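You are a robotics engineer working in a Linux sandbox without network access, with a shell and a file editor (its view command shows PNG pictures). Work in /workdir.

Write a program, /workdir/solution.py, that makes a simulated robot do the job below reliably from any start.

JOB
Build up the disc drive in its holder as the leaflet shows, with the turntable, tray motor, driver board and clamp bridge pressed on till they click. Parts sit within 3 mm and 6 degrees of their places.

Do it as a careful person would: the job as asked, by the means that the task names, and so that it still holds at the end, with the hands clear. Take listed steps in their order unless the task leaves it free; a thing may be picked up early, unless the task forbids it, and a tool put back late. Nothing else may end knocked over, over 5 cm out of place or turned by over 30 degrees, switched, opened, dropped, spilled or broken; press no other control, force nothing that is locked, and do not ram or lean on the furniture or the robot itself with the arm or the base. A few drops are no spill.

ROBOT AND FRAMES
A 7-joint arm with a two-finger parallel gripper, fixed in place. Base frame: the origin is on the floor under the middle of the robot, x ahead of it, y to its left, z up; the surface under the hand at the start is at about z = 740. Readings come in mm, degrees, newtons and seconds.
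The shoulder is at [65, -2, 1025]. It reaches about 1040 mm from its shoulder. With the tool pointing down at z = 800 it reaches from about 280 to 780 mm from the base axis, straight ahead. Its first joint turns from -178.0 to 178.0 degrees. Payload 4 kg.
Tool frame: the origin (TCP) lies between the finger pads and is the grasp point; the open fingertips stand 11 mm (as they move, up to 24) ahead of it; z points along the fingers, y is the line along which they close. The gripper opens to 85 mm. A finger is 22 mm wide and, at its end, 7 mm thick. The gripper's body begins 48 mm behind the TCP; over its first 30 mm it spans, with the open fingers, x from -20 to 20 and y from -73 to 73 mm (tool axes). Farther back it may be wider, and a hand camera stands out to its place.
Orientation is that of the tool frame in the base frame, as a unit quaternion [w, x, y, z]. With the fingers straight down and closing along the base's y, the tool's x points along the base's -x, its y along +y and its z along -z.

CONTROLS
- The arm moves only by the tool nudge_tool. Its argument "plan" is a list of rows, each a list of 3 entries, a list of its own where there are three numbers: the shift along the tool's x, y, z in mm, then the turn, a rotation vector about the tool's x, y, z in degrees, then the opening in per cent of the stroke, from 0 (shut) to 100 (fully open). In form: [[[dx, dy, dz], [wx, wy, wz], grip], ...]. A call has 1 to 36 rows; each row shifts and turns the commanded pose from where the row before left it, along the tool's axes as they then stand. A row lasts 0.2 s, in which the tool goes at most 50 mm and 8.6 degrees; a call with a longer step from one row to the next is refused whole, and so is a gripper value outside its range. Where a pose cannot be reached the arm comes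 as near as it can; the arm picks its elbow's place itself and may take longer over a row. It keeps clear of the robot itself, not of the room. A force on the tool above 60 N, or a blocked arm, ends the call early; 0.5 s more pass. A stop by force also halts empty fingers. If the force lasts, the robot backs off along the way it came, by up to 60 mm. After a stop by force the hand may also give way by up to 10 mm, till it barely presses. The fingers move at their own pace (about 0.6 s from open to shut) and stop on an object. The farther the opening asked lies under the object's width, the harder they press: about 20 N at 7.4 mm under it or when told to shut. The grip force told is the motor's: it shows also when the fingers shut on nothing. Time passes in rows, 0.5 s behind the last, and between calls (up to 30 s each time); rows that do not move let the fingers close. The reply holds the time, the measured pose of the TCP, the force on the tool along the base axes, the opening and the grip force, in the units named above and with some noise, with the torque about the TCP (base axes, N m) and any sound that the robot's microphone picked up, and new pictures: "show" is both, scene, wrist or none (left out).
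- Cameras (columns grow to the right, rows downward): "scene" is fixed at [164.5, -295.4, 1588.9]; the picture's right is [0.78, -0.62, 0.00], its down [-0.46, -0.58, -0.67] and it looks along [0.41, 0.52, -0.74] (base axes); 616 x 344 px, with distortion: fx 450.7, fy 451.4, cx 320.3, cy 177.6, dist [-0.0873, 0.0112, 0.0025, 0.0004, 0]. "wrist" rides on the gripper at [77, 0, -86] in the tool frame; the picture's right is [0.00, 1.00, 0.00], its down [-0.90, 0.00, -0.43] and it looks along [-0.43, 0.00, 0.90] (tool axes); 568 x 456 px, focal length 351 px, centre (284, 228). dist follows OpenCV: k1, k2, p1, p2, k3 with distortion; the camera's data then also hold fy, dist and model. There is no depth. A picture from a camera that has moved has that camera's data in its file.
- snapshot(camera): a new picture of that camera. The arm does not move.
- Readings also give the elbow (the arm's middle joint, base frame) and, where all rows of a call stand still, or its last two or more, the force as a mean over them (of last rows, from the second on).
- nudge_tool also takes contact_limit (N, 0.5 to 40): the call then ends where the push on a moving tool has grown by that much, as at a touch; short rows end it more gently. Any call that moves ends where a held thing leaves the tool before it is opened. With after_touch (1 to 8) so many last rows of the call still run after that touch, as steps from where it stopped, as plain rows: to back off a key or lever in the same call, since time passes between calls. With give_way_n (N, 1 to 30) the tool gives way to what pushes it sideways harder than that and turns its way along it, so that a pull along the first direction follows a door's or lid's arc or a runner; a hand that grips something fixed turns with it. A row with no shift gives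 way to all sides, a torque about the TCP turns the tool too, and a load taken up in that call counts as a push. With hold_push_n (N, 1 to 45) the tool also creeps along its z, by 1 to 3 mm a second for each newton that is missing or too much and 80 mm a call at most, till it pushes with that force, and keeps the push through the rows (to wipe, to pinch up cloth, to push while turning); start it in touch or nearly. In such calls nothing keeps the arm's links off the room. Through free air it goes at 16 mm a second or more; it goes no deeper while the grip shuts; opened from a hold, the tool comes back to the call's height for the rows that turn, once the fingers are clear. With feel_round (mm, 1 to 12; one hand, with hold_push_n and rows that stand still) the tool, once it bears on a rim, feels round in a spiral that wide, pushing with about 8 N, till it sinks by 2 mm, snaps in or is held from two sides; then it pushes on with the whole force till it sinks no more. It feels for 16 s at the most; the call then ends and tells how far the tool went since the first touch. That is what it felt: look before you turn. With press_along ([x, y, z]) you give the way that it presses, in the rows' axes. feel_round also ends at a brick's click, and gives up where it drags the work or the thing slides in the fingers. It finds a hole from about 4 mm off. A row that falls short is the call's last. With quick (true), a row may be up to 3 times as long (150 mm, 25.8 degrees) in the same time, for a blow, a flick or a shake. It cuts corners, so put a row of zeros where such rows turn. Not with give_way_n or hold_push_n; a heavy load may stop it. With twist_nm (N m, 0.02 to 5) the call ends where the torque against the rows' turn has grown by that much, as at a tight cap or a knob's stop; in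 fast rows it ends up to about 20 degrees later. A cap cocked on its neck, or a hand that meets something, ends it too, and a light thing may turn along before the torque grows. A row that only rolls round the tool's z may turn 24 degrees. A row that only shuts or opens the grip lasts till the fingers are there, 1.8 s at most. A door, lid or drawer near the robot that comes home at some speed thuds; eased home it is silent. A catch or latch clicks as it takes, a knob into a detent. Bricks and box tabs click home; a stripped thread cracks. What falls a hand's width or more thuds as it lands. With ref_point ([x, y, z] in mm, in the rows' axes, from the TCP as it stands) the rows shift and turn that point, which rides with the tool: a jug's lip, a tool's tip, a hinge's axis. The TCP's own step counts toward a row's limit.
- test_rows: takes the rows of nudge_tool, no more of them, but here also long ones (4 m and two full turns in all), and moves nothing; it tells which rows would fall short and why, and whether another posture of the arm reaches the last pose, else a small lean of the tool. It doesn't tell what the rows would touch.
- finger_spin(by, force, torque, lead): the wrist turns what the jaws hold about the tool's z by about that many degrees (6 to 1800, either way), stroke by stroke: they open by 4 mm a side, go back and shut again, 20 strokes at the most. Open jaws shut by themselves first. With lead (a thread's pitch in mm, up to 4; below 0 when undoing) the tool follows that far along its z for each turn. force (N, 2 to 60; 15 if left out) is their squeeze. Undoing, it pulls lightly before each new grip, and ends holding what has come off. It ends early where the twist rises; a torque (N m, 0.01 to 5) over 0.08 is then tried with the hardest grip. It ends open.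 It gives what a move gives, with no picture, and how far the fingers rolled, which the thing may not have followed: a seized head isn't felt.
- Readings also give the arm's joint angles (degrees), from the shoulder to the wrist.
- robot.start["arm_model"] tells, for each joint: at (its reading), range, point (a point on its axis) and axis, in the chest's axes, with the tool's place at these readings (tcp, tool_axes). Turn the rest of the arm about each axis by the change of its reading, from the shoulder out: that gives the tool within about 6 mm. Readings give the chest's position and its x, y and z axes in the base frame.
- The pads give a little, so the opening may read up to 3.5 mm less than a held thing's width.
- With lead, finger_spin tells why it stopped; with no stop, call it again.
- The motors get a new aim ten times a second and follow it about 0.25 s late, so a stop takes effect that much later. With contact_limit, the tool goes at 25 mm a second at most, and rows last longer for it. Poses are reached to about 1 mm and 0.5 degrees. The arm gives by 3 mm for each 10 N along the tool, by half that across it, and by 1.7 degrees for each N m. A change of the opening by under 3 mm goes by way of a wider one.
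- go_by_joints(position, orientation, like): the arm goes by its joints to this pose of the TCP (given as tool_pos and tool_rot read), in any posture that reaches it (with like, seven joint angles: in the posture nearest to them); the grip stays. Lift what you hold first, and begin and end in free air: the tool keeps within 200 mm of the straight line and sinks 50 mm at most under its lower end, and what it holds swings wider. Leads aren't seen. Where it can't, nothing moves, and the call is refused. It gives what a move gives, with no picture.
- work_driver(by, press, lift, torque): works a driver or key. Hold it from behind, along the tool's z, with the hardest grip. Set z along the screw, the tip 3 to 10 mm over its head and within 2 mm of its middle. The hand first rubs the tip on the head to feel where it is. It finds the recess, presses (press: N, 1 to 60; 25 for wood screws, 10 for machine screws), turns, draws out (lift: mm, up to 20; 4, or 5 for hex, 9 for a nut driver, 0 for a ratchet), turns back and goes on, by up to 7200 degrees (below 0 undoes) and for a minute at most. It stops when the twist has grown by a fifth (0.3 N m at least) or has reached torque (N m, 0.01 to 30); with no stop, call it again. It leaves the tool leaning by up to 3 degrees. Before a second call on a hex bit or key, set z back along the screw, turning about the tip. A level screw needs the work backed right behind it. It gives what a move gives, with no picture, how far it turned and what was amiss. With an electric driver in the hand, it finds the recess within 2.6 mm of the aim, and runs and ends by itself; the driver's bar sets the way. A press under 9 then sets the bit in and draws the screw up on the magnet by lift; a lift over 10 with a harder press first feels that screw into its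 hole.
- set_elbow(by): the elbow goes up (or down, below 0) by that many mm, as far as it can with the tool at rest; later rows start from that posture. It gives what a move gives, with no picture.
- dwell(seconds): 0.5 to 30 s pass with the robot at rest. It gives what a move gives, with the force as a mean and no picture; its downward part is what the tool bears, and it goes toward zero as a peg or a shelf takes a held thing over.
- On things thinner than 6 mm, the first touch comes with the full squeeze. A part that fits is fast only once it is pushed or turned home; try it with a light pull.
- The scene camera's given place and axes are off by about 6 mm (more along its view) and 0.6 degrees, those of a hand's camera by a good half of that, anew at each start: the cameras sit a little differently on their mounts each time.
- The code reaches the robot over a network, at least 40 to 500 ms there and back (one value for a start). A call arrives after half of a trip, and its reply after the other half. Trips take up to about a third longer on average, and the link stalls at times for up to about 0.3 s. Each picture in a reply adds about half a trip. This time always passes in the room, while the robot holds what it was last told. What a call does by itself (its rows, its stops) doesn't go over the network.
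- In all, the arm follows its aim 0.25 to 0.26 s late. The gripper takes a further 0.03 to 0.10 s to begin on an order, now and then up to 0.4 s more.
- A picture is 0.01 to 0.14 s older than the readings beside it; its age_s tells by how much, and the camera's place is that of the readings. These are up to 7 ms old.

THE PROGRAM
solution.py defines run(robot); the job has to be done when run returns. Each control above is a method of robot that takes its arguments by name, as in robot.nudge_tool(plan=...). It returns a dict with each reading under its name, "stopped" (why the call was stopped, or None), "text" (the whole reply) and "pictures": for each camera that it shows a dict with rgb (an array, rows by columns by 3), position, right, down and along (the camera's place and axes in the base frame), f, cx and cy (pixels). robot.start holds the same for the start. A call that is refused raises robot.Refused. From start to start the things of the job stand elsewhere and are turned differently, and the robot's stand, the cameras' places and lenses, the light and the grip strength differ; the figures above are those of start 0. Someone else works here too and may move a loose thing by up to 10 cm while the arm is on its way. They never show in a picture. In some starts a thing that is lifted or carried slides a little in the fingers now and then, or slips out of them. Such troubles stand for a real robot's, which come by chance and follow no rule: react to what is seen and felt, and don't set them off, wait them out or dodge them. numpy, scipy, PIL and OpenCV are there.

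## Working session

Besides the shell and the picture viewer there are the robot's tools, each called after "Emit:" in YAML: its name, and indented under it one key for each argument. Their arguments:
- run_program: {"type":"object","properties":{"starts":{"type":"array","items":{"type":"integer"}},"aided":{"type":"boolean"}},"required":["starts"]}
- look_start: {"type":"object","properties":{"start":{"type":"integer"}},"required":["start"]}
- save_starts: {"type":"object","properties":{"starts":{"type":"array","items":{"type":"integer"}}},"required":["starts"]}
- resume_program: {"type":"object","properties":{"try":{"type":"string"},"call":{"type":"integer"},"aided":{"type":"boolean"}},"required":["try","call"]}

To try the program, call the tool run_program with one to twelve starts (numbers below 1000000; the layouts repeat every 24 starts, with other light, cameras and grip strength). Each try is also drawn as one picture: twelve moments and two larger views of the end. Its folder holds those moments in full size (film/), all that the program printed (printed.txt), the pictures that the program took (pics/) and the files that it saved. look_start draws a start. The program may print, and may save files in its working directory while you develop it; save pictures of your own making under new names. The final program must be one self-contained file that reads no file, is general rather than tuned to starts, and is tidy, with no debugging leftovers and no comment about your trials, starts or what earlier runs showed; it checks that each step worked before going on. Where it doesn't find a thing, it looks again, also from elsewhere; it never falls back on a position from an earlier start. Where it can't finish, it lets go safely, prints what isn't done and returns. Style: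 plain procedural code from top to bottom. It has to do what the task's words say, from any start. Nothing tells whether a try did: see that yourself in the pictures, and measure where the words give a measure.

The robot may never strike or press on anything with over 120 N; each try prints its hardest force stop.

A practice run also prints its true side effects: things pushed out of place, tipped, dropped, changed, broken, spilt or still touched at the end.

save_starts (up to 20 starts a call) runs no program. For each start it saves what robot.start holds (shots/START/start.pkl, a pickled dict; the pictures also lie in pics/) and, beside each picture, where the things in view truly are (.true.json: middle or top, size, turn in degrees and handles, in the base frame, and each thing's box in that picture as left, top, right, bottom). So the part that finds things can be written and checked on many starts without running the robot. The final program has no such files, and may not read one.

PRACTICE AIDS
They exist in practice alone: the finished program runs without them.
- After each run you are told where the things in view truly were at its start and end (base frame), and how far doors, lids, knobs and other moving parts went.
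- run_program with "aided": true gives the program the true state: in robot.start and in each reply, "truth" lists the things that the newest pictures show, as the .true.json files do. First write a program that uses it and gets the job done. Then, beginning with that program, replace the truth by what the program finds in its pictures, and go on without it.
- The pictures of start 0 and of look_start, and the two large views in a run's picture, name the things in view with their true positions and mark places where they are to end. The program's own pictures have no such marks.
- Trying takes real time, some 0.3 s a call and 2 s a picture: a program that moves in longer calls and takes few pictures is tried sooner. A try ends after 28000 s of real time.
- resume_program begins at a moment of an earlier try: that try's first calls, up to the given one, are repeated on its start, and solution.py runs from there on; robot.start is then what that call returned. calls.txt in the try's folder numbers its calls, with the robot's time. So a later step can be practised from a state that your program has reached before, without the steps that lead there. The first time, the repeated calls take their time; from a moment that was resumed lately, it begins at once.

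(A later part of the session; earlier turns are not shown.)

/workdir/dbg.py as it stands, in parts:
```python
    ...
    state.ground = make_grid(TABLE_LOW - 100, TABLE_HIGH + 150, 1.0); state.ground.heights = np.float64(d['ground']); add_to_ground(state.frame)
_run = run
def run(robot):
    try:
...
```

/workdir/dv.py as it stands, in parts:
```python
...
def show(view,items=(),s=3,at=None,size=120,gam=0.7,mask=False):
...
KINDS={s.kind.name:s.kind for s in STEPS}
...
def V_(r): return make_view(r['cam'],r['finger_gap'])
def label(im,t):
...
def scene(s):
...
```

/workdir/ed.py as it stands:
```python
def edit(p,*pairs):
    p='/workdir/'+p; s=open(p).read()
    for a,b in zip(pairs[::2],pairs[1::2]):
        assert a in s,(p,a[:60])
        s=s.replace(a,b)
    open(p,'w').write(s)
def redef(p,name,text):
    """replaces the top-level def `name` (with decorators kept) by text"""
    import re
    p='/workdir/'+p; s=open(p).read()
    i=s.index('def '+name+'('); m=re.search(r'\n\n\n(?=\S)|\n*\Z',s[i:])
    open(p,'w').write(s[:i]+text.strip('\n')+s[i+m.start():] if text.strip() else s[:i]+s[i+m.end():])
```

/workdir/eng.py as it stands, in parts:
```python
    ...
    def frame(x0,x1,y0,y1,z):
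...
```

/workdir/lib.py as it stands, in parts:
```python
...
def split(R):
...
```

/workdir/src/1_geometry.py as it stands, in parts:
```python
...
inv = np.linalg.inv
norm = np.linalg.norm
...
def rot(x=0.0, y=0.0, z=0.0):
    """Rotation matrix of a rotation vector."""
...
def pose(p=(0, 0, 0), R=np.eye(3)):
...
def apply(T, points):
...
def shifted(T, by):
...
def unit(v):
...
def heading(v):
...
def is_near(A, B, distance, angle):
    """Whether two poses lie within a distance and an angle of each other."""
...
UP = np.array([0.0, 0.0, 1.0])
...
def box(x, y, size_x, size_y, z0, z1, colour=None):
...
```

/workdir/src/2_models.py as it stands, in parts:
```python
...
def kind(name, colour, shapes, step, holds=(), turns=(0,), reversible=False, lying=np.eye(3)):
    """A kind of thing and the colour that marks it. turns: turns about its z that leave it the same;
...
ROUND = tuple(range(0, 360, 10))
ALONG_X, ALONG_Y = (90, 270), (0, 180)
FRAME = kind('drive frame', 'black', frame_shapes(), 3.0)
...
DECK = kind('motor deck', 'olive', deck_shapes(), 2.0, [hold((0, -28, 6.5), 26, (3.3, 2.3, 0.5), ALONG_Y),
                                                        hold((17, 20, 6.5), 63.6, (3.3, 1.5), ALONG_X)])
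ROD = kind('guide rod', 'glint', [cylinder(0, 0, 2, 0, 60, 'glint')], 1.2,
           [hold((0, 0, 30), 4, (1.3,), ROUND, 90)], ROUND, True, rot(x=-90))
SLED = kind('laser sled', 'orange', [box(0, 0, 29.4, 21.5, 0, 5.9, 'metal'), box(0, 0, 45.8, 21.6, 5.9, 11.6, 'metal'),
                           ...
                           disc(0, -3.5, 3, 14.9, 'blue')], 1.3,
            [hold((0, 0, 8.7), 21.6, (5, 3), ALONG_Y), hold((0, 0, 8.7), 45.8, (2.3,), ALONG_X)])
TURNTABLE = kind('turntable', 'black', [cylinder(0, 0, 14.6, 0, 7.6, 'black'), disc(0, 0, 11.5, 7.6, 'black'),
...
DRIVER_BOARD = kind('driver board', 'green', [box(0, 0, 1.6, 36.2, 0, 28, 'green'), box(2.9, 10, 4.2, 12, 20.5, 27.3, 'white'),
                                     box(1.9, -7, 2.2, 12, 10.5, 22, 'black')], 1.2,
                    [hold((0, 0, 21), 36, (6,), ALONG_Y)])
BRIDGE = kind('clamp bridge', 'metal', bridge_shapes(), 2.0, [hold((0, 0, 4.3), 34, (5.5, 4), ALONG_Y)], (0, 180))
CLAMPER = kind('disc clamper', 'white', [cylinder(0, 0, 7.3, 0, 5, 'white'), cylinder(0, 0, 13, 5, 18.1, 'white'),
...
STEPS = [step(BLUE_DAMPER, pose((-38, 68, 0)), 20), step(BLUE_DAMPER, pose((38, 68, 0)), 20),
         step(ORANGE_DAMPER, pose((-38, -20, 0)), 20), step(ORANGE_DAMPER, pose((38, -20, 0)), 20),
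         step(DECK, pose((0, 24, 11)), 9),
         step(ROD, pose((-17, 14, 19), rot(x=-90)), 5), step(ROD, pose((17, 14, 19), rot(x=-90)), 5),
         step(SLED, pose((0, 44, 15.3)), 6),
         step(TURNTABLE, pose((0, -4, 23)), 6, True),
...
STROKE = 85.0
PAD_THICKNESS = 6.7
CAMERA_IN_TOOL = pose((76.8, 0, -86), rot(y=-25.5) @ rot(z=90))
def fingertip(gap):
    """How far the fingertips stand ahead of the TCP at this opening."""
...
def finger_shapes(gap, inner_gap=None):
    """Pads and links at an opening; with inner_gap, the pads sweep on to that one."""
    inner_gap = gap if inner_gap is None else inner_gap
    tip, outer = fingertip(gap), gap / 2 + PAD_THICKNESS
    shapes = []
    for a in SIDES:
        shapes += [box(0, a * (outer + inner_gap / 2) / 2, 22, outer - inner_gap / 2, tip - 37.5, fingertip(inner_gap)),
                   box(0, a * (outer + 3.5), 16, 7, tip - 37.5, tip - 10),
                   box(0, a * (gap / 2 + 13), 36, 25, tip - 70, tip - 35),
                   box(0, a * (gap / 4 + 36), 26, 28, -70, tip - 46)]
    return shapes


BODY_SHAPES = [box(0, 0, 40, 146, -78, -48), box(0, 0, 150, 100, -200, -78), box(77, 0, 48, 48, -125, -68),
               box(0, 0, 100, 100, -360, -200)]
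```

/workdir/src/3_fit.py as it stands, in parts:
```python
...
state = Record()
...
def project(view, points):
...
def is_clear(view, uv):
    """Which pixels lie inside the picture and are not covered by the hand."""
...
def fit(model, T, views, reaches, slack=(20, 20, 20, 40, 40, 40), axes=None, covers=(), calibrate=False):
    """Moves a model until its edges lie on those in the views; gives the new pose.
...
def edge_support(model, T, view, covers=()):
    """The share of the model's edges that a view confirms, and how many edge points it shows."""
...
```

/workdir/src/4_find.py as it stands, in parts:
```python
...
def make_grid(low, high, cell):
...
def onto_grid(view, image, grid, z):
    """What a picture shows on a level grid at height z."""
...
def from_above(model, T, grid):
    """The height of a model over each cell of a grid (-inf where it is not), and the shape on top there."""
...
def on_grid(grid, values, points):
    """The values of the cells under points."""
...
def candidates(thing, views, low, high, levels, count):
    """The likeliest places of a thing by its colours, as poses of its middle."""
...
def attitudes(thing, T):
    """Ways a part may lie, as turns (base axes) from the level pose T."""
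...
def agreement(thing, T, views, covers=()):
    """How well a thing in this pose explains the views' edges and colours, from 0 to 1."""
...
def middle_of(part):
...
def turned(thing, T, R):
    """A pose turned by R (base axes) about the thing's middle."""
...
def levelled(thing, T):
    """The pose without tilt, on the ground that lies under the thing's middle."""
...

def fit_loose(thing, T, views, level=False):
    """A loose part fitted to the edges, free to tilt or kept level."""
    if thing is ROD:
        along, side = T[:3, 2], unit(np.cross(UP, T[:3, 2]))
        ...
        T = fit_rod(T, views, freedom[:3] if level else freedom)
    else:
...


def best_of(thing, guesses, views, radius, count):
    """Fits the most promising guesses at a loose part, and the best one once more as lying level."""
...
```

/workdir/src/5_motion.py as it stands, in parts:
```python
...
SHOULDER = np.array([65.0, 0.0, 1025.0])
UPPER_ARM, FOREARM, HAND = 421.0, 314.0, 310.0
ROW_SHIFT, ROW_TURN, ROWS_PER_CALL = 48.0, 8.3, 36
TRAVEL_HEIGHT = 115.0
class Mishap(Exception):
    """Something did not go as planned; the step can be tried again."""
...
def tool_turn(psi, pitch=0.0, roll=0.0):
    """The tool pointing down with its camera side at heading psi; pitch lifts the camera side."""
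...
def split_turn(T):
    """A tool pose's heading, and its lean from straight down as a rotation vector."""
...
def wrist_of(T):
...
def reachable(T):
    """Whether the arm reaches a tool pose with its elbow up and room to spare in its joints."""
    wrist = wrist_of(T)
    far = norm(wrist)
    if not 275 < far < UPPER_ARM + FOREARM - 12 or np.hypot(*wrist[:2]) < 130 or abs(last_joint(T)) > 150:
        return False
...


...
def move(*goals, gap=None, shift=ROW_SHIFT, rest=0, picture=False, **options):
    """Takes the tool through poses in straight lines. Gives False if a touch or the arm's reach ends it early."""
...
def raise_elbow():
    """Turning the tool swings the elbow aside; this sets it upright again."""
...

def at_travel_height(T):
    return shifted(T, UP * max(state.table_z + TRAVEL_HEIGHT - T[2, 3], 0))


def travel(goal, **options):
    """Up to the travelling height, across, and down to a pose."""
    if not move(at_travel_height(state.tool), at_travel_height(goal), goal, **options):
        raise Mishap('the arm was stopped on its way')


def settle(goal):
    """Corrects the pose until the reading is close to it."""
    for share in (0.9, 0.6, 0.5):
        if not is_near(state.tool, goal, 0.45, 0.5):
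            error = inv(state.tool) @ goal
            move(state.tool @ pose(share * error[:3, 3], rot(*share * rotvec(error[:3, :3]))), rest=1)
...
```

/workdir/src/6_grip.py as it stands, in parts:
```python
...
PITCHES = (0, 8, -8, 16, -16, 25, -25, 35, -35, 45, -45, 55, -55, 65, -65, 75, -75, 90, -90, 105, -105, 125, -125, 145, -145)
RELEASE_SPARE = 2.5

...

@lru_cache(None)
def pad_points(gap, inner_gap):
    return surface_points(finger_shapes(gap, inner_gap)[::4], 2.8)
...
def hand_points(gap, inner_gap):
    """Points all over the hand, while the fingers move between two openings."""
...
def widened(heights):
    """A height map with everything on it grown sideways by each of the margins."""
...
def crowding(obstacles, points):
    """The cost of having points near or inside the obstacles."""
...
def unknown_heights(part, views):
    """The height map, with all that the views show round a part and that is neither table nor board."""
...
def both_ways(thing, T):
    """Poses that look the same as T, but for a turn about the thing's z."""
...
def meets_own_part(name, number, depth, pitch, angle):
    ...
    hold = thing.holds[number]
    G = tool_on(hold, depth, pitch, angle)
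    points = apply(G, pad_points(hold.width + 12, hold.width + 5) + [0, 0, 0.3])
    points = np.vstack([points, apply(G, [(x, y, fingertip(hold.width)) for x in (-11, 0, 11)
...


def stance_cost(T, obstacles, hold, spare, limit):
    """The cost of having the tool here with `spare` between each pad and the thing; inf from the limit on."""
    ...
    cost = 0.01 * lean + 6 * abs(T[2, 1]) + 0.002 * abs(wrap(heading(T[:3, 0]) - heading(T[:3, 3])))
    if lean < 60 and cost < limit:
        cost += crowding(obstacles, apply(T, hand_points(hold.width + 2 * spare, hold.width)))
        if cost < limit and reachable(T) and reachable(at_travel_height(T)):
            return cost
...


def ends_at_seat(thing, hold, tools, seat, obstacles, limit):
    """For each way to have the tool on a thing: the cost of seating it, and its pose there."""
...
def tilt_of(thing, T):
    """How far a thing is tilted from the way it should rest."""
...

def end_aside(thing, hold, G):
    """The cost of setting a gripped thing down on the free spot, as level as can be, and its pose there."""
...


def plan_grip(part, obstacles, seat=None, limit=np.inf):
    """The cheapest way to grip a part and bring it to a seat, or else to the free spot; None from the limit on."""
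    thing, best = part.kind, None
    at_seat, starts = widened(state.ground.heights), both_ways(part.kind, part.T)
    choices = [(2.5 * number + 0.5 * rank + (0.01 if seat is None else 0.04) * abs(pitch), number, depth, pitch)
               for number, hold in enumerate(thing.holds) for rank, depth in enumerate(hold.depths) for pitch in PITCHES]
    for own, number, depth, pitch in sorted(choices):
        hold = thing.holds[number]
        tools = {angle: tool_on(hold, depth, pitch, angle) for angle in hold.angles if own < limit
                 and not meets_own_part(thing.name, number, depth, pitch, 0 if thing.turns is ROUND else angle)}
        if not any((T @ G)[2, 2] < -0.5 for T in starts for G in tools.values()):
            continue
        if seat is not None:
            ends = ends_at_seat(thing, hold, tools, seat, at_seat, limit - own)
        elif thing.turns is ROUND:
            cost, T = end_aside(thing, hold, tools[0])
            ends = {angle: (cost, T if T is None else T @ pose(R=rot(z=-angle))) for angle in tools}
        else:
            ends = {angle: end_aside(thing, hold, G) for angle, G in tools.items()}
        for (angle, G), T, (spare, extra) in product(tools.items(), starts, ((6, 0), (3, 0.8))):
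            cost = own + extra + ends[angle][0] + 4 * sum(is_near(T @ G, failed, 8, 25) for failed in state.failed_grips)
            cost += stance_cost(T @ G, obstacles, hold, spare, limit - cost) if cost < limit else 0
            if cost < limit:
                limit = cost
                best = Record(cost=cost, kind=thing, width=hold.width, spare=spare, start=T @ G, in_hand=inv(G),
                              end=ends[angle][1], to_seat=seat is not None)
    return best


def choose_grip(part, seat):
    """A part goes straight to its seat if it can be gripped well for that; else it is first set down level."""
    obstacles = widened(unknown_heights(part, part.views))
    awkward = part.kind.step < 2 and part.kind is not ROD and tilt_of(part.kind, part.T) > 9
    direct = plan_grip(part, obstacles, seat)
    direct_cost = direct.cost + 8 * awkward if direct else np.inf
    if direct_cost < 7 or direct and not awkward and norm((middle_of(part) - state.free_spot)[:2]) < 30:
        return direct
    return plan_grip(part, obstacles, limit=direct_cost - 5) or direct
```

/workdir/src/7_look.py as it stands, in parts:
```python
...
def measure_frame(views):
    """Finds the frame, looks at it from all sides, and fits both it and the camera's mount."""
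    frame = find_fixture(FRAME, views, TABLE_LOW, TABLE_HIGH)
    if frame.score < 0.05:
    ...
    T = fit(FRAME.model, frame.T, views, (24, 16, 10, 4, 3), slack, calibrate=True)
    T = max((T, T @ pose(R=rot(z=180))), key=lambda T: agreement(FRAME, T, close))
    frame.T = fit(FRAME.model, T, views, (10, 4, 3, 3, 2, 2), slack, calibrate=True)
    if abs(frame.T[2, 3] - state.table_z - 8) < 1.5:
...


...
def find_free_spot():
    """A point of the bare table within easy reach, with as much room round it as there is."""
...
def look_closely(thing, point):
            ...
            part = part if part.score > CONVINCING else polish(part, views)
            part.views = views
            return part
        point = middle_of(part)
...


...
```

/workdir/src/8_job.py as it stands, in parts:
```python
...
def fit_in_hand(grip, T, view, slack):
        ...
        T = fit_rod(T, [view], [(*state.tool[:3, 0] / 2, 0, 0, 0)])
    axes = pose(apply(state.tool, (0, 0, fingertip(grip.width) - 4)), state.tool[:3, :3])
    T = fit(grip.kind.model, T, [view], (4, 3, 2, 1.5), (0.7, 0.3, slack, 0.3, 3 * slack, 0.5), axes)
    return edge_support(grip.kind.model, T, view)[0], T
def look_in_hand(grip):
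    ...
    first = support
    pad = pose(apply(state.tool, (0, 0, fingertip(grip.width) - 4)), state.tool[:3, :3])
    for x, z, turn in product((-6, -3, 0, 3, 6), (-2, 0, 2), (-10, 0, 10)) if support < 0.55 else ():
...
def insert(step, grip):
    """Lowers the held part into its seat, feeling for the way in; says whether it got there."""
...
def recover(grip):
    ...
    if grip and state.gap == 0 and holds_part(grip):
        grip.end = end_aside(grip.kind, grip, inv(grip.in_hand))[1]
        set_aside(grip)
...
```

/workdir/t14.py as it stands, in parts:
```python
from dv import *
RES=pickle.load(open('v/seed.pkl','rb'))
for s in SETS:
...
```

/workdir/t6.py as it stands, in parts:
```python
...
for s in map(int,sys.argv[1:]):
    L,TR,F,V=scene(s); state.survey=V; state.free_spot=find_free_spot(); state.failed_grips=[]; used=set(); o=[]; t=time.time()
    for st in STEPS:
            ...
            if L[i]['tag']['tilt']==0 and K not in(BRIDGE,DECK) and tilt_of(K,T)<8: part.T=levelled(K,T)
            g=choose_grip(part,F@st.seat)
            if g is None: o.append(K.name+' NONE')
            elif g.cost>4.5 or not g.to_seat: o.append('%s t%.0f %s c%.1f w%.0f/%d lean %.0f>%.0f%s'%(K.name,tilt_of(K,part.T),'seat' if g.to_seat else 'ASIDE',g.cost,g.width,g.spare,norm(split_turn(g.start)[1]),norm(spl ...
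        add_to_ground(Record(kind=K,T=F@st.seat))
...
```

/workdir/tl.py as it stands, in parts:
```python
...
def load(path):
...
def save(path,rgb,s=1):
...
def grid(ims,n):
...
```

View /workdir/shots/13/pics/000_scene.png

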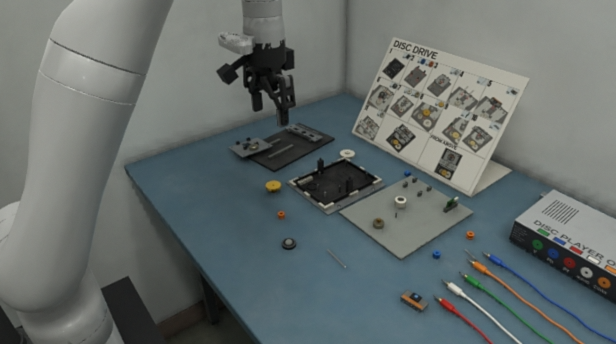

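```bash
cd /workdir; export OMP_NUM_THREADS=1 OPENBLAS_NUM_THREADS=1; cp -r src old/src_$(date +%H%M); cat > /tmp/e.py <<'E'
import sys; sys.path.insert(0,'/workdir')
from ed import *
edit('src/2_models.py',
"hold((17, 20, 6.5), 63.6, (3.3, 1.5), ALONG_X)","hold((0, -8, 6.5), 43.9, (3.3, 2.3, 0.5), ALONG_X)",
"[hold((0, 0, 30), 4, (1.3,), ROUND, 90)]","[hold((0, 0, 30), 4, (1.3, 0.5), ROUND, 90)]",
"hold((0, 0, 8.7), 45.8, (2.3,), ALONG_X)","hold((0, 0, 8.7), 45.8, (5, 3), ALONG_X)",
"34, (5.5, 4), ALONG_Y)","34, (5.5, 3.2), ALONG_Y)",
"36, (6,), ALONG_Y)","36, (6, 3), ALONG_Y)",
"box(0, 0, 150, 100, -200, -78)","box(12, 0, 126, 100, -200, -78)")
edit('src/5_motion.py',
"UPPER_ARM, FOREARM, HAND = 421.0, 314.0, 310.0","UPPER_ARM, FOREARM, HAND, REACH = 421.0, 314.0, 310.0, 723.0",
"275 < far < UPPER_ARM + FOREARM - 12","275 < far < REACH + 1")
redef('src/5_motion.py','at_travel_height','''
def at_travel_height(T):
    """The pose over T at which the hand clears all things, drawn in as far as the arm's reach needs."""
    T = shifted(T, UP * max(state.table_z + TRAVEL_HEIGHT - T[2, 3], 0))
    wrist = wrist_of(T)
    return shifted(T, -unit(wrist * [1, 1, 0]) * max(norm(wrist[:2]) - np.sqrt(REACH ** 2 - wrist[2] ** 2), 0))
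''')
redef('src/5_motion.py','travel','''
def travel(goal, **options):
    """Up to the travelling height, across, and down to a pose."""
    for _ in range(3):
        arrived = move(at_travel_height(state.tool), at_travel_height(goal), goal, **options)
        if arrived or state.reading['stopped']:
            break
        raise_elbow()
    if not arrived:
        raise Mishap('the arm was stopped on its way')
''')
edit('src/6_grip.py',
"RELEASE_SPARE = 2.5","ROLLS = (0, 5, -5, 9, -9, 13, -13, 17, -17)\nRELEASE_SPARE = 2.5",
"""@lru_cache(None)
def meets_own_part(name, number, depth, pitch, angle):""","""@lru_cache(None)
def meets_own_part(name, number, depth, pitch, roll, angle):""",
"G = tool_on(hold, depth, pitch, angle)\n","G = tool_on(hold, depth, pitch, roll, angle)\n",
"if cost < limit and reachable(T) and reachable(at_travel_height(T)):","if cost < limit and all(map(reachable, (T, shifted(T, UP * 35), at_travel_height(T)))):",
"if lean < 60 and cost < limit:","if lean < 60 and cost < limit and norm(wrist_of(T)) < REACH:")
redef('src/6_grip.py','tool_on','''
def tool_on(hold, depth, pitch, roll, angle):
    """The tool's pose in the frame of the thing that it grips. Pitched pads grip with their lower corners."""
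    R = tool_turn(angle, hold.pitch + pitch, roll)
    aside = np.clip(-0.4 * pitch, -6, 6)
    depth -= (PAD_WIDTH / 2 - abs(aside)) * abs(np.sin(np.radians(2 * pitch))) / 2
    return pose(hold.at - R @ [aside, 0, fingertip(hold.width) - depth], R)
''')
edit('src/2_models.py',"PAD_THICKNESS = 6.7","PAD_WIDTH, PAD_THICKNESS = 22.0, 6.7","/ 2, 22, outer","/ 2, PAD_WIDTH, outer")
redef('src/6_grip.py','end_aside','''
def end_aside(thing, width, G, obstacles):
    """The cost of setting a gripped thing down on the free spot, as level as can be, and its pose there."""
    best, hand = (np.inf, None), hand_points(width + 2 * RELEASE_SPARE, width)
    for pitch, turn in product(PITCHES[:13], (0, 80, -80)):
        tool = pose(R=tool_turn(heading(state.free_spot - SHOULDER) + turn, pitch))
        T = tool @ inv(G)
        cost = 0.25 * tilt_of(thing, T) + 0.01 * abs(pitch) + 0.005 * abs(turn)
        if cost < best[0]:
            bottom = apply(T, thing.model.points)[:, 2].min()
            drop = max(bottom + 0.5 - apply(tool, hand)[:, 2].min(), 0)
            T = shifted(T, state.free_spot - [*apply(T, thing.model.middle)[:2], bottom - drop])
            cost += 0.5 * drop + crowding(obstacles, apply(T @ G, hand))
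            if cost < best[0] and reachable(T @ G) and reachable(at_travel_height(T @ G)):
                best = cost, T
    return best
''')
redef('src/6_grip.py','plan_grip','''
def plan_grip(part, obstacles, seat=None, limit=np.inf):
    """The cheapest way to grip a part and bring it to a seat, or else to the free spot; None from the limit on."""
    thing, best = part.kind, None
    fixed, starts = widened(state.ground.heights), both_ways(part.kind, part.T)
    rolls = ROLLS[:1 if thing.turns is ROUND else None if seat is None else 3]
    choices = [(2.5 * number + 0.5 * rank + (0.01 if seat is None else 0.04) * abs(pitch) + 0.6 * abs(roll),
                number, depth, pitch, roll) for number, hold in enumerate(thing.holds)
               for (rank, depth), pitch, roll in product(enumerate(hold.depths), PITCHES, rolls)]
    for own, number, *manner in sorted(choices):
        if own >= limit:
            break
        hold = thing.holds[number]
        tools = {angle: tool_on(hold, *manner, angle) for angle in hold.angles
                 if not meets_own_part(thing.name, number, *manner, 0 if thing.turns is ROUND else angle)}
        if not any((T @ G)[2, 2] < -0.5 and norm(wrist_of(T @ G)) < REACH for T in starts for G in tools.values()):
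            continue
        if seat is not None:
            ends = ends_at_seat(thing, hold, tools, seat, fixed, limit - own)
        elif thing.turns is ROUND:
            cost, T = end_aside(thing, hold.width, tools[0], fixed)
            ends = {angle: (cost, T if T is None else T @ pose(R=rot(z=-angle))) for angle in tools}
        else:
            ends = {angle: end_aside(thing, hold.width, G, fixed) for angle, G in tools.items()}
        for (angle, G), T, (spare, extra) in product(tools.items(), starts, ((6, 0), (3, 0.8))):
            cost = own + extra + ends[angle][0] + 4 * sum(is_near(T @ G, failed, 8, 25) for failed in state.failed_grips)
            cost += stance_cost(T @ G, obstacles, hold, spare, limit - cost) if cost < limit else 0
            if cost < limit:
                limit = cost
                best = Record(cost=cost, kind=thing, width=hold.width, spare=spare, roll=manner[2], start=T @ G,
                              in_hand=inv(G), at=apply(inv(G), hold.at), end=ends[angle][1], to_seat=seat is not None)
    return best
''')
redef('src/6_grip.py','choose_grip','''
def choose_grip(part, seat):
    """A part goes straight to its seat if it can be gripped well for that; else it is first set down level."""
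    thing, obstacles = part.kind, widened(unknown_heights(part, part.views))
    direct = plan_grip(part, obstacles, seat)
    if direct and thing is DRIVER_BOARD:
        return direct
    awkward = thing.step < 2 and thing is not ROD and tilt_of(thing, part.T) > 9
    direct_cost = direct.cost + 8 * awkward if direct else np.inf
    if direct_cost < 7:
        return direct
    lying = levelled(thing, pose(state.free_spot, rot(z=heading(state.free_spot - SHOULDER)) @ thing.lying))
    later = plan_grip(Record(kind=thing, T=lying), widened(state.ground.heights), seat)
    return plan_grip(part, obstacles, limit=direct_cost - 3 - (later.cost if later else 0)) or direct
''')
edit('src/8_job.py',"end_aside(grip.kind, grip, inv(grip.in_hand))","end_aside(grip.kind, grip.width, inv(grip.in_hand), widened(state.ground.heights))",
"axes = pose(apply(state.tool, (0, 0, fingertip(grip.width) - 4)), state.tool[:3, :3])","axes = state.tool @ pose(grip.at)",
"pad = pose(apply(state.tool, (0, 0, fingertip(grip.width) - 4)), state.tool[:3, :3])","pad = state.tool @ pose(grip.at)",
"(0.7, 0.3, slack, 0.3, 3 * slack, 0.5)","(0.7, 0.3, slack, 0.3 + abs(grip.roll), 3 * slack, 0.5)")
edit('t6.py',"lean %.0f>%.0f%s'%(","r%d lean %.0f>%.0f%s'%(","g.width,g.spare,","g.width,g.spare,g.roll,")
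E
python /tmp/e.py; (python t6.py 0 1 2 4 5 8 9 > /tmp/a.txt 2>&1 & python t6.py 11 12 13 15 16 18 > /tmp/b.txt 2>&1; wait); cat /tmp/a.txt /tmp/b.txt
```

```text
0 [358. 268.] laser sled t14 ASIDE c3.4 w46/6 r0 lean 7>8 res 0 | tray motor t25 ASIDE c0.3 w24/6 r0 lean 17>8 res 0 17s
1 [378. 300.] blue damper t0 seat c6.1 w15/6 r0 lean 25>25 | orange damper t0 seat c29.6 w15/6 r0 lean 55>55 | orange damper t0 seat c7.1 w15/6 r0 lean 35>35 | laser sled t0 ASIDE c3.3 w46/6 r0 lean 25>25 res 0 | clamp bridge t0 ASIDE c261.9 w34/3 r-17 lean 38>35 res 14 28s
2 [370. 228.] guide rod t14 seat c9.5 w4/6 r0 lean 28>35 14s
4 [358. 300.] orange damper t21 ASIDE c4.1 w15/6 r0 lean 19>8 res 0 | turntable t29 ASIDE c2.1 w29/6 r0 lean 10>25 res 0 21s
5 [358. 252.] guide rod t0 seat c23.9 w4/3 r0 lean 27>25 | tray motor t38 ASIDE c0.8 w24/6 r0 lean 13>25 res 0 17s
8 [ 374. -224.] orange damper t90 ASIDE c7.8 w15/6 r0 lean 15>55 res 20 | guide rod t0 seat c20.2 w4/6 r0 lean 16>16 | tray motor t137 ASIDE c33.0 w24/6 r0 lean 26>55 res 90 | disc clamper t93 ASIDE c25.4 w26/3 r0 lean 32>45 res 60 18s
9 [378. 216.] blue damper t89 ASIDE c5.9 w15/6 r0 lean 56>35 res 0 | guide rod t2 seat c4.7 w4/3 r0 lean 25>25 17s
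11 [390. 200.] blue damper t37 ASIDE c0.7 w15/6 r0 lean 29>8 res 0 | turntable t23 ASIDE c0.4 w29/6 r0 lean 23>0 res 0 15s
12 [358. 256.] guide rod t0 seat c17.3 w4/3 r0 lean 13>8 15s
13 [390. 200.] blue damper t89 ASIDE c6.4 w15/3 r0 lean 56>35 res 0 | guide rod t11 seat c57.6 w4/3 r0 lean 14>25 | guide rod t0 seat c49.2 w4/3 r0 lean 45>45 | driver board t3 ASIDE c8.7 w36/6 r9 lean 8>0 res 9 | clamp bridge t0 ASIDE c9.2 w34/6 r9 lean 46>45 res 6 27s
15 [350. 392.] guide rod t0 seat c80.9 w4/3 r0 lean 45>35 15s
16 [358. 252.] orange damper t37 ASIDE c0.9 w15/6 r0 lean 21>16 res 0 14s
18 [358. 324.] guide rod t0 seat c35.6 w4/3 r0 lean 45>45 | driver board t3 seat c6.6 w36/6 r0 lean 6>8 12s
```

```bash
cd /workdir; export OMP_NUM_THREADS=1 OPENBLAS_NUM_THREADS=1; cat > t15.py <<'E'
from dv import *
RES=pickle.load(open('v/seed.pkl','rb'))
ims=[]
for a in sys.argv[1:]:
    s,name,k=a.split(':'); s=int(s)
    L,TR,F,V=scene(s); state.survey=V; state.free_spot=find_free_spot(); state.failed_grips=[]
    i,n,T,*_=[r for r in RES[s] if name in r[1]][int(k)]; K=KINDS[n]
    part=Record(kind=K,T=T,views=[V_(L[i]),V_(L[i+1])])
    if L[i]['tag']['tilt']==0 and K not in(BRIDGE,DECK) and tilt_of(K,T)<8: part.T=levelled(K,T)
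    H=unknown_heights(part,part.views); ob=widened(H)
    g=plan_grip(part,ob)
    m=middle_of(part); c=np.round(m[:2]-state.ground.low).astype(int)
    im=np.uint8(np.clip((H-738)*6,0,255))[...,None].repeat(3,2)
    if g:
        P=apply(g.start,hand_points(g.width+2*g.spare,g.width)); ins=on_grid(state.ground,ob,P)-P[:,2:]
        print(a,m,L[i]['tag']['centre'],'cost %.1f'%g.cost,split_turn(g.start),g.roll,(ins>0).sum(0),ins.max(0))
        for p,q in zip(P,ins):
            if p[2]<775 or q[0]>0: im[int(p[1]-state.ground.low[1]),int(p[0]-state.ground.low[0])]=(255,0,0) if q[0]>0 else (0,200,0)
    for p in apply(part.T,K.model.points): im[int(p[1]-state.ground.low[1]),int(p[0]-state.ground.low[0])]=(255,255,0)
    im=cv2.getRectSubPix(im,(141,141),tuple(map(float,c))).transpose(1,0,2)[::-1,::-1]
    ims+=[label(cv2.resize(im,(301,301),interpolation=0),a),cv2.resize(show(part.views[0],[(K.model,part.T)],s=2,at=m,size=200),(301,301))]
save('v/a.png',grid(ims,4))
E
grep -n "def save" -A4 tl.py; grep -n "def grid" -A2 tl.py; python t15.py 1:orange:1 1:bridge:0 15:rod:0 15:rod:1 8:clamper:0 8:tray:0
```

```text
21:def save(path,rgb,s=1):
22-    if s!=1: rgb=cv2.resize(rgb,None,fx=s,fy=s,interpolation=cv2.INTER_CUBIC)
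23-    cv2.imwrite(path,rgb[:,:,::-1] if rgb.ndim==3 else rgb)
24-def grid(ims,n):
25-    h=max(i.shape[0] for i in ims);w=max(i.shape[1] for i in ims)
24:def grid(ims,n):
25-    h=max(i.shape[0] for i in ims);w=max(i.shape[1] for i in ims)
26-    out=np.zeros((h*((len(ims)+n-1)//n),w*n,3),np.uint8)
1:orange:1 [430.01 167.2  744.8 ] [430.0, 167.0, 745.0] cost 0.0 (np.float64(20.001169608712424), array([-0.,  0.,  0.])) 0 [0 0 0 0 0] [-1.45 -1.45 -1.45 -1.45 -1.45]
1:bridge:0 [667.16 476.84 762.14] [667.0, 476.0, 762.0] cost 261.9 (np.float64(-112.7059578148937), array([38.44,  0.16, -0.  ])) -17 [267 301 340 361 422] [36.07 36.66 36.66 36.66 36.66]
15:rod:0 [717.38  91.2  741.6 ] [717.0, 91.0, 742.0] cost 0.1 (np.float64(43.96423194617774), array([-0.,  0.,  0.])) 0 [0 0 0 0 0] [-0.6 -0.6 -0.6 -0.6 -0.6]
15:rod:1 [ 589.92 -176.4   749.6 ] [590.0, -177.0, 750.0] cost 79.8 (np.float64(-89.6015769301265), array([-31.36, -32.01,   0.  ])) 0 [30 36 46 57 86] [10.69 11.9  12.05 13.27 15.84]
8:clamper:0 [ 578.52 -231.07  753.07] [578.0, -231.0, 753.0] cost 25.4 (np.float64(-29.78753006673763), array([-20.99,  23.99,   0.  ])) 0 [1 1 2 3 7] [0.14 0.14 0.42 0.42 1.84]
8:tray:0 [ 450.16 -116.52  749.35] [450.0, -116.0, 750.0] cost 33.0 (np.float64(-151.13679189412017), array([22.53, 13.12, -0.  ])) 0 [3 3 3 4 5] [0.08 0.08 0.08 0.11 0.14]
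```

View /workdir/v/a.png

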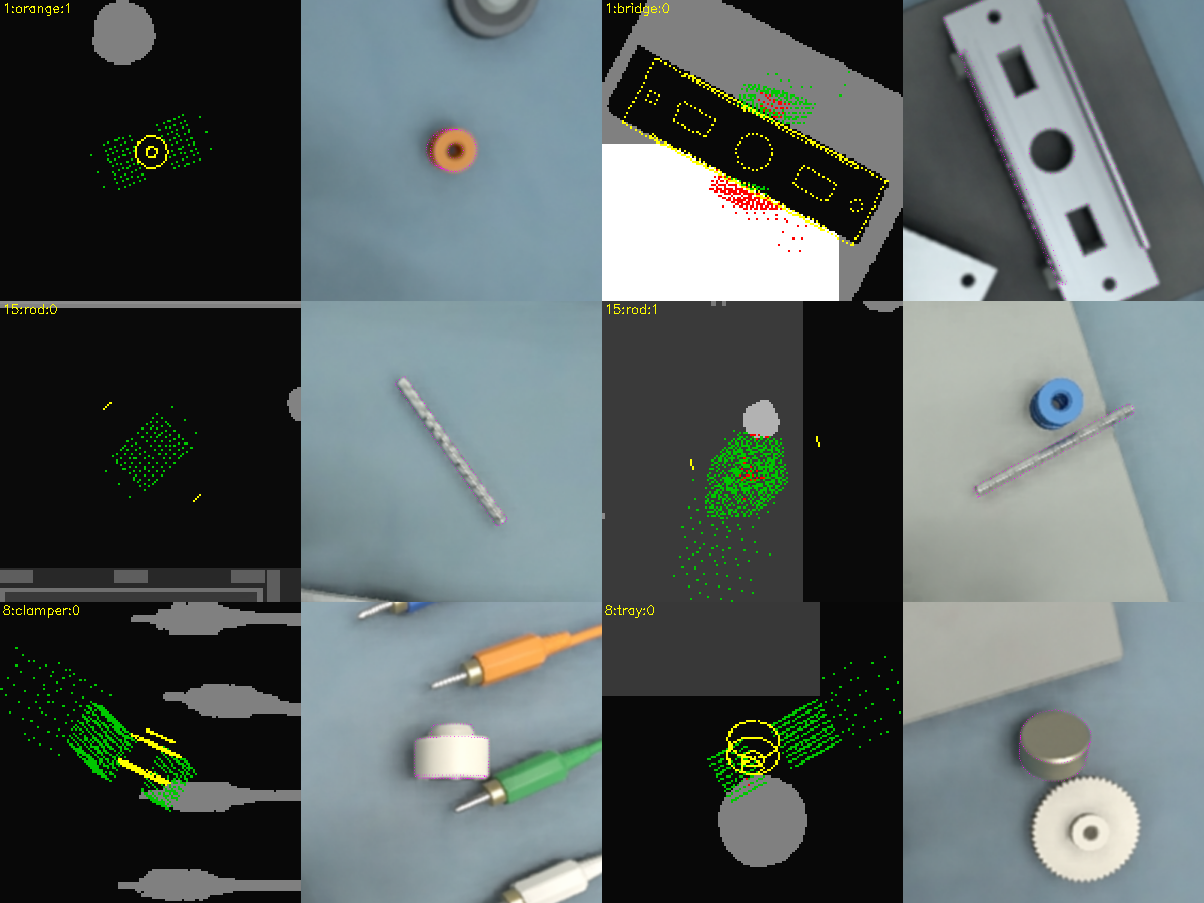

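```bash
cd /workdir; export OMP_NUM_THREADS=1 OPENBLAS_NUM_THREADS=1; rm v/fix*.pkl; cat > t16.py <<'E'
from dv import *
for s in map(int,sys.argv[1:]):
    L,TR,F,V=scene(s); o=[]
    for b in state.boards:
        t=[t for t in TR if t['name']==b.kind.name]
        o.append('%s %s yaw %.0f  truth %s'%(b.kind.name[:4],b.T[:2,3].round(),heading(b.T[:3,0]),[(x['centre'][:2],x['yaw']) for x in t]))
    print(s,*o,flush=True)
E
(python t16.py 0 1 2 4 5 8 9 > /tmp/a.txt 2>&1 & python t16.py 11 12 13 15 16 18 > /tmp/b.txt 2>&1; wait); cat /tmp/a.txt /tmp/b.txt
```

```text
0 grey [594.  95.] yaw -90  truth [] dark [613. 492.] yaw -90  truth []
1 grey [695.  95.] yaw -90  truth [] dark [610. 507.] yaw -118  truth []
2 grey [621. -62.] yaw -88  truth [] dark [550. 369.] yaw -64  truth []
4 grey [645.  95.] yaw -90  truth [] dark [681. 514.] yaw -91  truth []
5 grey [599.  57.] yaw -89  truth [] dark [567. 486.] yaw -78  truth []
8 grey [595. -55.] yaw -90  truth [] dark [533. 360.] yaw -87  truth []
9 grey [645. -55.] yaw -90  truth [] dark [583. 349.] yaw -111  truth []
11 grey [645.  -5.] yaw -90  truth [] dark [585. 414.] yaw -123  truth []
12 grey [595. -54.] yaw -90  truth [] dark [620. 326.] yaw -83  truth []
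13 grey [719.  11.] yaw -91  truth [] dark [690. 433.] yaw -81  truth []
15 grey [ 595. -105.] yaw -90  truth [] dark [581. 318.] yaw -77  truth []
16 grey [645.  45.] yaw -90  truth [] dark [591. 479.] yaw -91  truth []
18 grey [578. -38.] yaw 95  truth [] dark [623. 369.] yaw -97  truth []
```

```bash
cd /workdir; export OMP_NUM_THREADS=1 OPENBLAS_NUM_THREADS=1; cat > t17.py <<'E'
from dv import *
ims=[]
for s in map(int,sys.argv[1:]):
    L,TR,F,V=scene(s); g=make_grid((330,-300),(900,680),2.0)
    num=sum(onto_grid(v,v.image*v.clear[...,None],g,748) for v in V); den=sum(onto_grid(v,np.float32(v.clear),g,748) for v in V)
    im=np.uint8(np.clip(num/(den[...,None]+1e-3),0,255))
    for b in state.fixtures[:3]:
        for p in apply(b.T,b.kind.model.points):
            j,i=np.round((p[:2]-g.low)/2).astype(int)
            if 0<=i<im.shape[0] and 0<=j<im.shape[1]: im[i,j]=(255,0,255)
    ims.append(label(im.transpose(1,0,2)[::-1,::-1],str(s)))
save('v/a.png',grid(ims,2),1.2)
E
python t17.py 1 2 13 18
```

```text
(no output)
```

View /workdir/v/a.png

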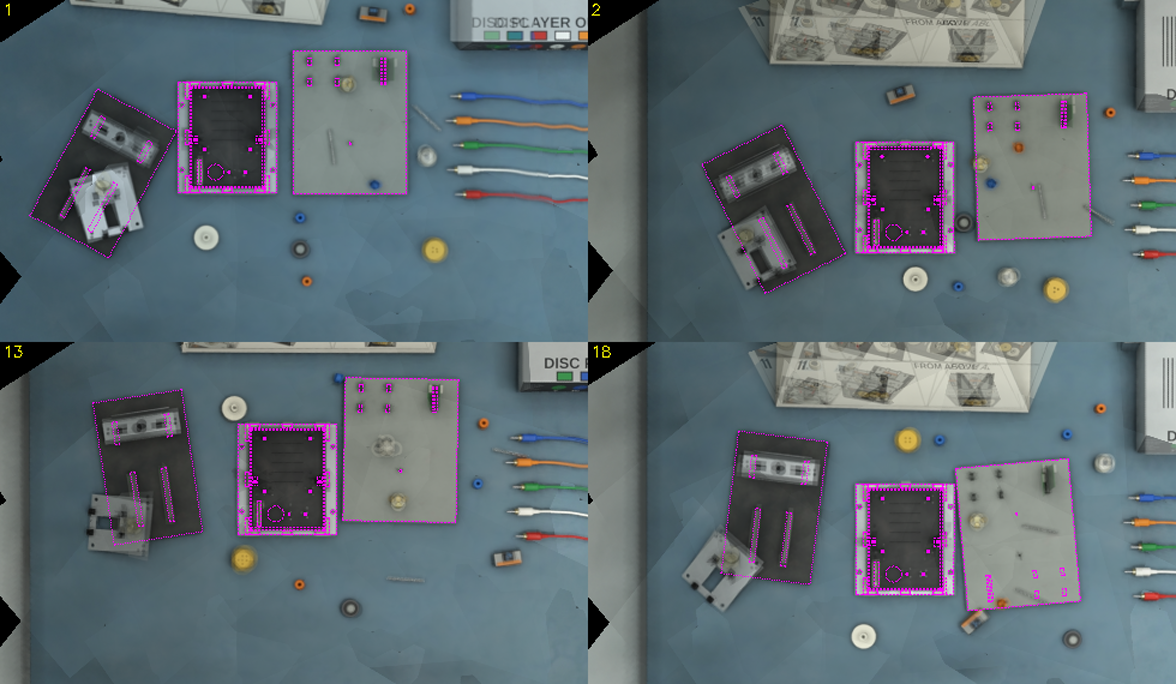

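```bash
cd /workdir; export OMP_NUM_THREADS=1 OPENBLAS_NUM_THREADS=1; cat > /tmp/e.py <<'E'
import sys; sys.path.insert(0,'/workdir')
from ed import *
redef('src/4_find.py','find_fixture','''
def right_way_round(thing, T, views):
    """A pose or its half turn, whichever has more of its edges in the views."""
    def support(T):
        shares, counts = np.transpose([edge_support(thing.model, T, view) for view in views])
        return shares @ counts / (counts.sum() + 1)
    return max(T, T @ pose(R=rot(z=180)), key=support)


def find_fixture(thing, views, low, high, others=()):
    """The best fit of something large that stands level on the table, apart from the others."""
    found = [Record(kind=thing, T=np.eye(4), score=0.0)]
    places = candidates(thing, views, low, high, (0,), 8)
    slack = (30, 30, 0.01, 0.001, 0.001, 10)
    for place in [T for T in places if all(norm(T[:2, 3] - other.T[:2, 3]) > 120 for other in others)][:2]:
        for turn in (0, 180):
            T = place @ pose(R=rot(z=turn)) @ pose(-thing.model.middle)
            near = sorted(views, key=lambda view: -is_clear(view, project(view, apply(T, thing.model.points))).sum())
            T = fit(thing.model, T, near[:4], (24, 14, 7, 7, 5, 4, 3), slack)
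            T = fit(thing.model, right_way_round(thing, T, near[:8]), near[:4], (3, 2), slack)
            found.append(Record(kind=thing, T=T, score=agreement(thing, T, near[:4])))
    return max(found, key=lambda fixture: fixture.score)
''')
edit('src/7_look.py',"""    T = max((T, T @ pose(R=rot(z=180))), key=lambda T: agreement(FRAME, T, close))
    frame.T = fit(FRAME.model, T, views,""","""    frame.T = fit(FRAME.model, right_way_round(FRAME, T, close), views,""")
edit('src/6_grip.py',"ROLLS[:1 if thing.turns is ROUND else None if seat is None else 3]","ROLLS[:1 if thing.turns is ROUND else None if seat is None else 5 if thing is DRIVER_BOARD else 3]")
edit('t6.py',"            g=choose_grip(part,F@st.seat)\n","""            if K is ROD: part.T=best_of(K,[turned(K,T,R) for R in attitudes(K,levelled(K,T))],part.views,4,3).T
            g=choose_grip(part,F@st.seat); gone.append(part)
""","used=set();","used=set(); gone=[];","for s in map(","""_uh=unknown_heights
def unknown_heights(part,views):
    H=_uh(part,views)
    for p in gone:
        m=cv2.dilate(np.uint8(from_above(p.kind.model,p.T,state.ground)[0]>0),np.ones((15,15)))>0; H[m]=state.ground.heights[m]
    return H
import dv; dv.unknown_heights=unknown_heights
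for s in map(""")
E
python /tmp/e.py; rm v/fix18.pkl; python t16.py 18; (python t6.py 0 1 2 4 5 8 9 > /tmp/a.txt 2>&1 & python t6.py 11 12 13 15 16 18 > /tmp/b.txt 2>&1; wait); cat /tmp/a.txt /tmp/b.txt
```

```text
18 grey [578. -38.] yaw -85  truth [] dark [623. 369.] yaw -97  truth []
0 [358. 268.] laser sled t14 ASIDE c3.4 w46/6 r0 lean 7>8 res 0 | tray motor t25 ASIDE c0.3 w24/6 r0 lean 17>8 res 0 29s
1 [378. 300.] laser sled t0 ASIDE c3.3 w46/6 r0 lean 25>25 res 0 20s
2 [370. 228.]  15s
4 [358. 300.] orange damper t21 ASIDE c4.1 w15/6 r0 lean 19>8 res 0 | turntable t29 ASIDE c2.1 w29/6 r0 lean 10>25 res 0 30s
5 [358. 252.] guide rod t0 seat c33.9 w4/3 r0 lean 19>16 | tray motor t38 ASIDE c0.8 w24/6 r0 lean 13>25 res 0 26s
8 [ 374. -224.] orange damper t90 ASIDE c7.8 w15/6 r0 lean 15>55 res 20 | tray motor t137 ASIDE c20.9 w24/6 r0 lean 14>55 res 70 | disc clamper t93 ASIDE c25.4 w26/3 r0 lean 32>45 res 60 28s
9 [378. 216.] blue damper t89 ASIDE c5.9 w15/6 r0 lean 56>35 res 0 | guide rod t0 seat c26.0 w4/3 r0 lean 27>25 33s
11 [390. 200.] blue damper t37 ASIDE c0.7 w15/6 r0 lean 29>8 res 0 | turntable t23 ASIDE c0.4 w29/6 r0 lean 23>0 res 0 26s
12 [358. 256.]  18s
13 [390. 200.] blue damper t89 ASIDE c6.4 w15/3 r0 lean 56>35 res 0 | guide rod t0 seat c49.9 w4/3 r0 lean 45>45 | driver board t3 seat c7.6 w36/6 r-9 lean 8>9 | clamp bridge t0 ASIDE c9.2 w34/6 r9 lean 46>45 res 6 22s
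15 [350. 392.]  24s
16 [358. 252.] orange damper t37 ASIDE c0.9 w15/6 r0 lean 21>16 res 0 24s
18 [358. 324.]  16s
```

```bash
cd /workdir; export OMP_NUM_THREADS=1 OPENBLAS_NUM_THREADS=1; sed -i 's/^    H=unknown_heights/    if K is ROD: part.T=best_of(K,[turned(K,T,R) for R in attitudes(K,levelled(K,T))],part.views,4,3).T\n    H=unknown_heights/' t15.py; python t15.py 5:rod:0 5:rod:1 9:rod:0 9:rod:1 13:rod:0 13:rod:1
```

```text
5:rod:0 [338.73  98.04 741.79] [339.0, 98.0, 742.0] cost 0.6 (np.float64(-49.48636839432064), array([-0., -0.,  0.])) 0 [ 0  0  0  0 21] [-0.6 -0.6 -0.6 -0.6 19.4]
5:rod:1 [ 584.73 -117.27  741.78] [584.0, -118.0, 742.0] cost 33.4 (np.float64(45.852304830138266), array([-18.42,   3.76,   0.  ])) 0 [ 5 11 15 29 69] [ 5.19 16.69 16.69 17.06 17.48]
9:rod:0 [ 654.51 -181.43  741.39] [654.0, -182.0, 742.0] cost 0.0 (np.float64(-5.258745943192547), array([ 0.04,  0.41, -0.  ])) 0 [0 0 0 0 0] [-0.83 -0.83 -0.83 -0.83 -0.83]
9:rod:1 [514.87 -97.1  741.08] [514.0, -97.0, 742.0] cost 25.3 (np.float64(96.04500129019029), array([-23.51, -12.87,   0.  ])) 0 [ 4 11 15 18 28] [0.99 4.93 4.93 4.93 5.72]
13:rod:0 [504.47   2.97 741.77] [504.0, 3.0, 742.0] cost 0.2 (np.float64(85.14989631630621), array([-0.,  0.,  0.])) 0 [0 0 0 0 0] [-0.6 -0.6 -0.6 -0.6 -0.6]
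13:rod:1 [ 716.22 -172.88  741.77] [715.0, -173.0, 742.0] cost 49.3 (np.float64(-100.07746183104157), array([-44.31,   7.87,   0.  ])) 0 [21 25 32 42 91] [ 6.61  8.55 10.5  12.44 20.25]
```

View /workdir/v/a.png

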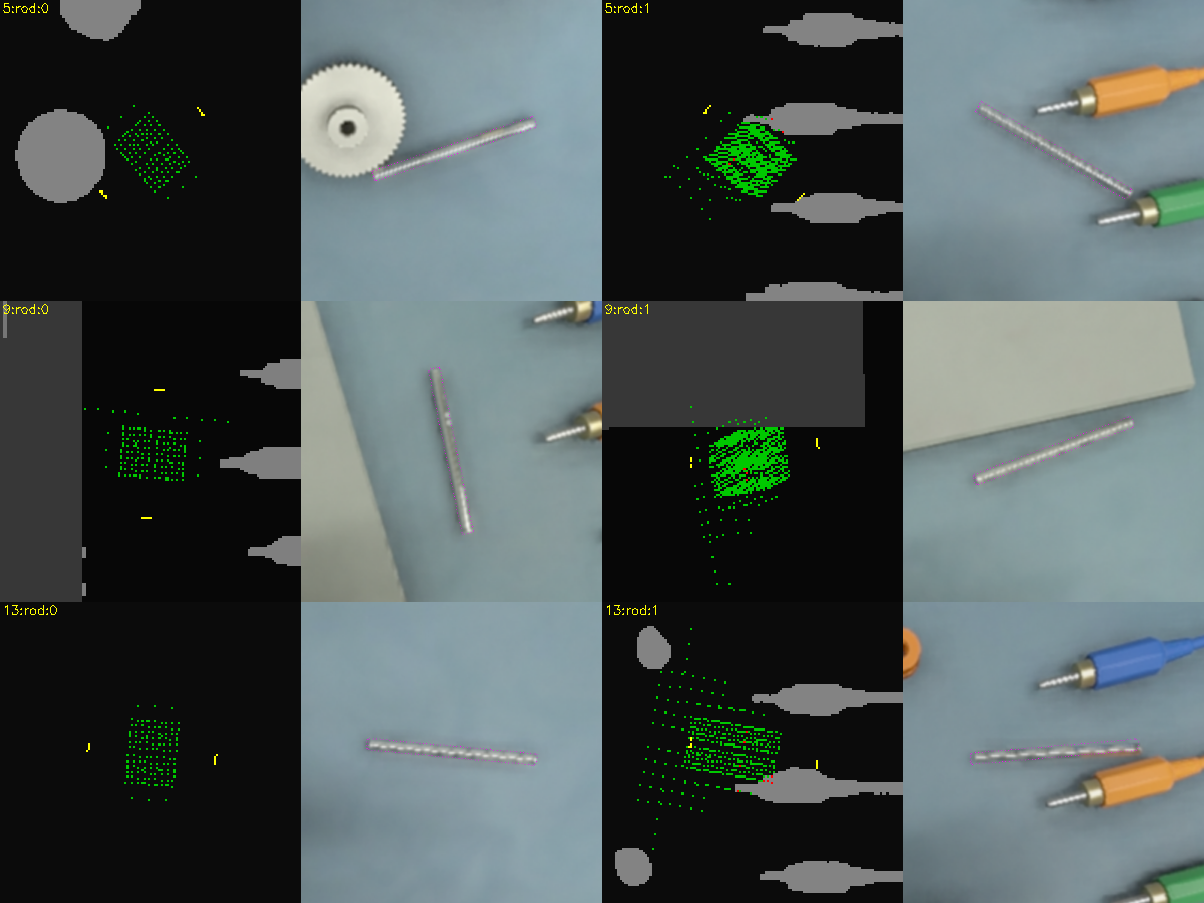

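```bash
cd /workdir; export OMP_NUM_THREADS=1 OPENBLAS_NUM_THREADS=1; cat > /tmp/e.py <<'E'
import sys; sys.path.insert(0,'/workdir')
from ed import *
edit('src/2_models.py',"[hold((0, 0, 30), 4, (1.3, 0.5), ROUND, 90)]","[hold((0, 0, z), 4, (1.3, 0.5), ROUND, 90) for z in (30, 20, 5)]")
edit('src/4_find.py',"""def fit_loose(thing, T, views, level=False):""","""def not_sunk(thing, T):
    \"\"\"The pose raised as far as the thing would reach into the ground.\"\"\"
    points = apply(T, thing.model.points)
    return shifted(T, UP * np.clip((on_grid(state.ground, state.ground.least, points) - points[:, 2]).max(), 0, 1.5))


def fit_loose(thing, T, views, level=False):""")
edit('src/7_look.py',"            part.views = views\n","            part.T, part.views = not_sunk(thing, part.T), views\n")
edit('dbg.py',"_run = run\n","""_ONLY = open('/workdir/only.txt').read().split() if os.path.exists('/workdir/only.txt') else []
_ALL = STEPS
if _ONLY: STEPS = [STEPS[int(i)] for i in _ONLY]
_run = run
""")
E
python /tmp/e.py; echo 10 > only.txt; sh mk.sh dbg.py; python t6.py 5 13; grep -n "STEPS" src/*.py
```

```text
5 [358. 252.] guide rod t0 ASIDE c7.9 w4/6 r0 lean 16>16 res 0 | tray motor t38 ASIDE c0.8 w24/6 r0 lean 13>25 res 0 34s
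13 [390. 200.] blue damper t89 ASIDE c6.4 w15/3 r0 lean 56>35 res 0 | guide rod t0 seat c8.3 w4/3 r0 lean 35>35 | driver board t3 seat c7.6 w36/6 r-9 lean 8>9 | clamp bridge t0 ASIDE c9.2 w34/6 r9 lean 46>45 res 6 34s
src/2_models.py:110:STEPS = [step(BLUE_DAMPER, pose((-38, 68, 0)), 20), step(BLUE_DAMPER, pose((38, 68, 0)), 20),
src/6_grip.py:85:    thing = next(s.kind for s in STEPS if s.kind.name == name)
src/8_job.py:181:    for step in STEPS[len(state.placed):]:
```

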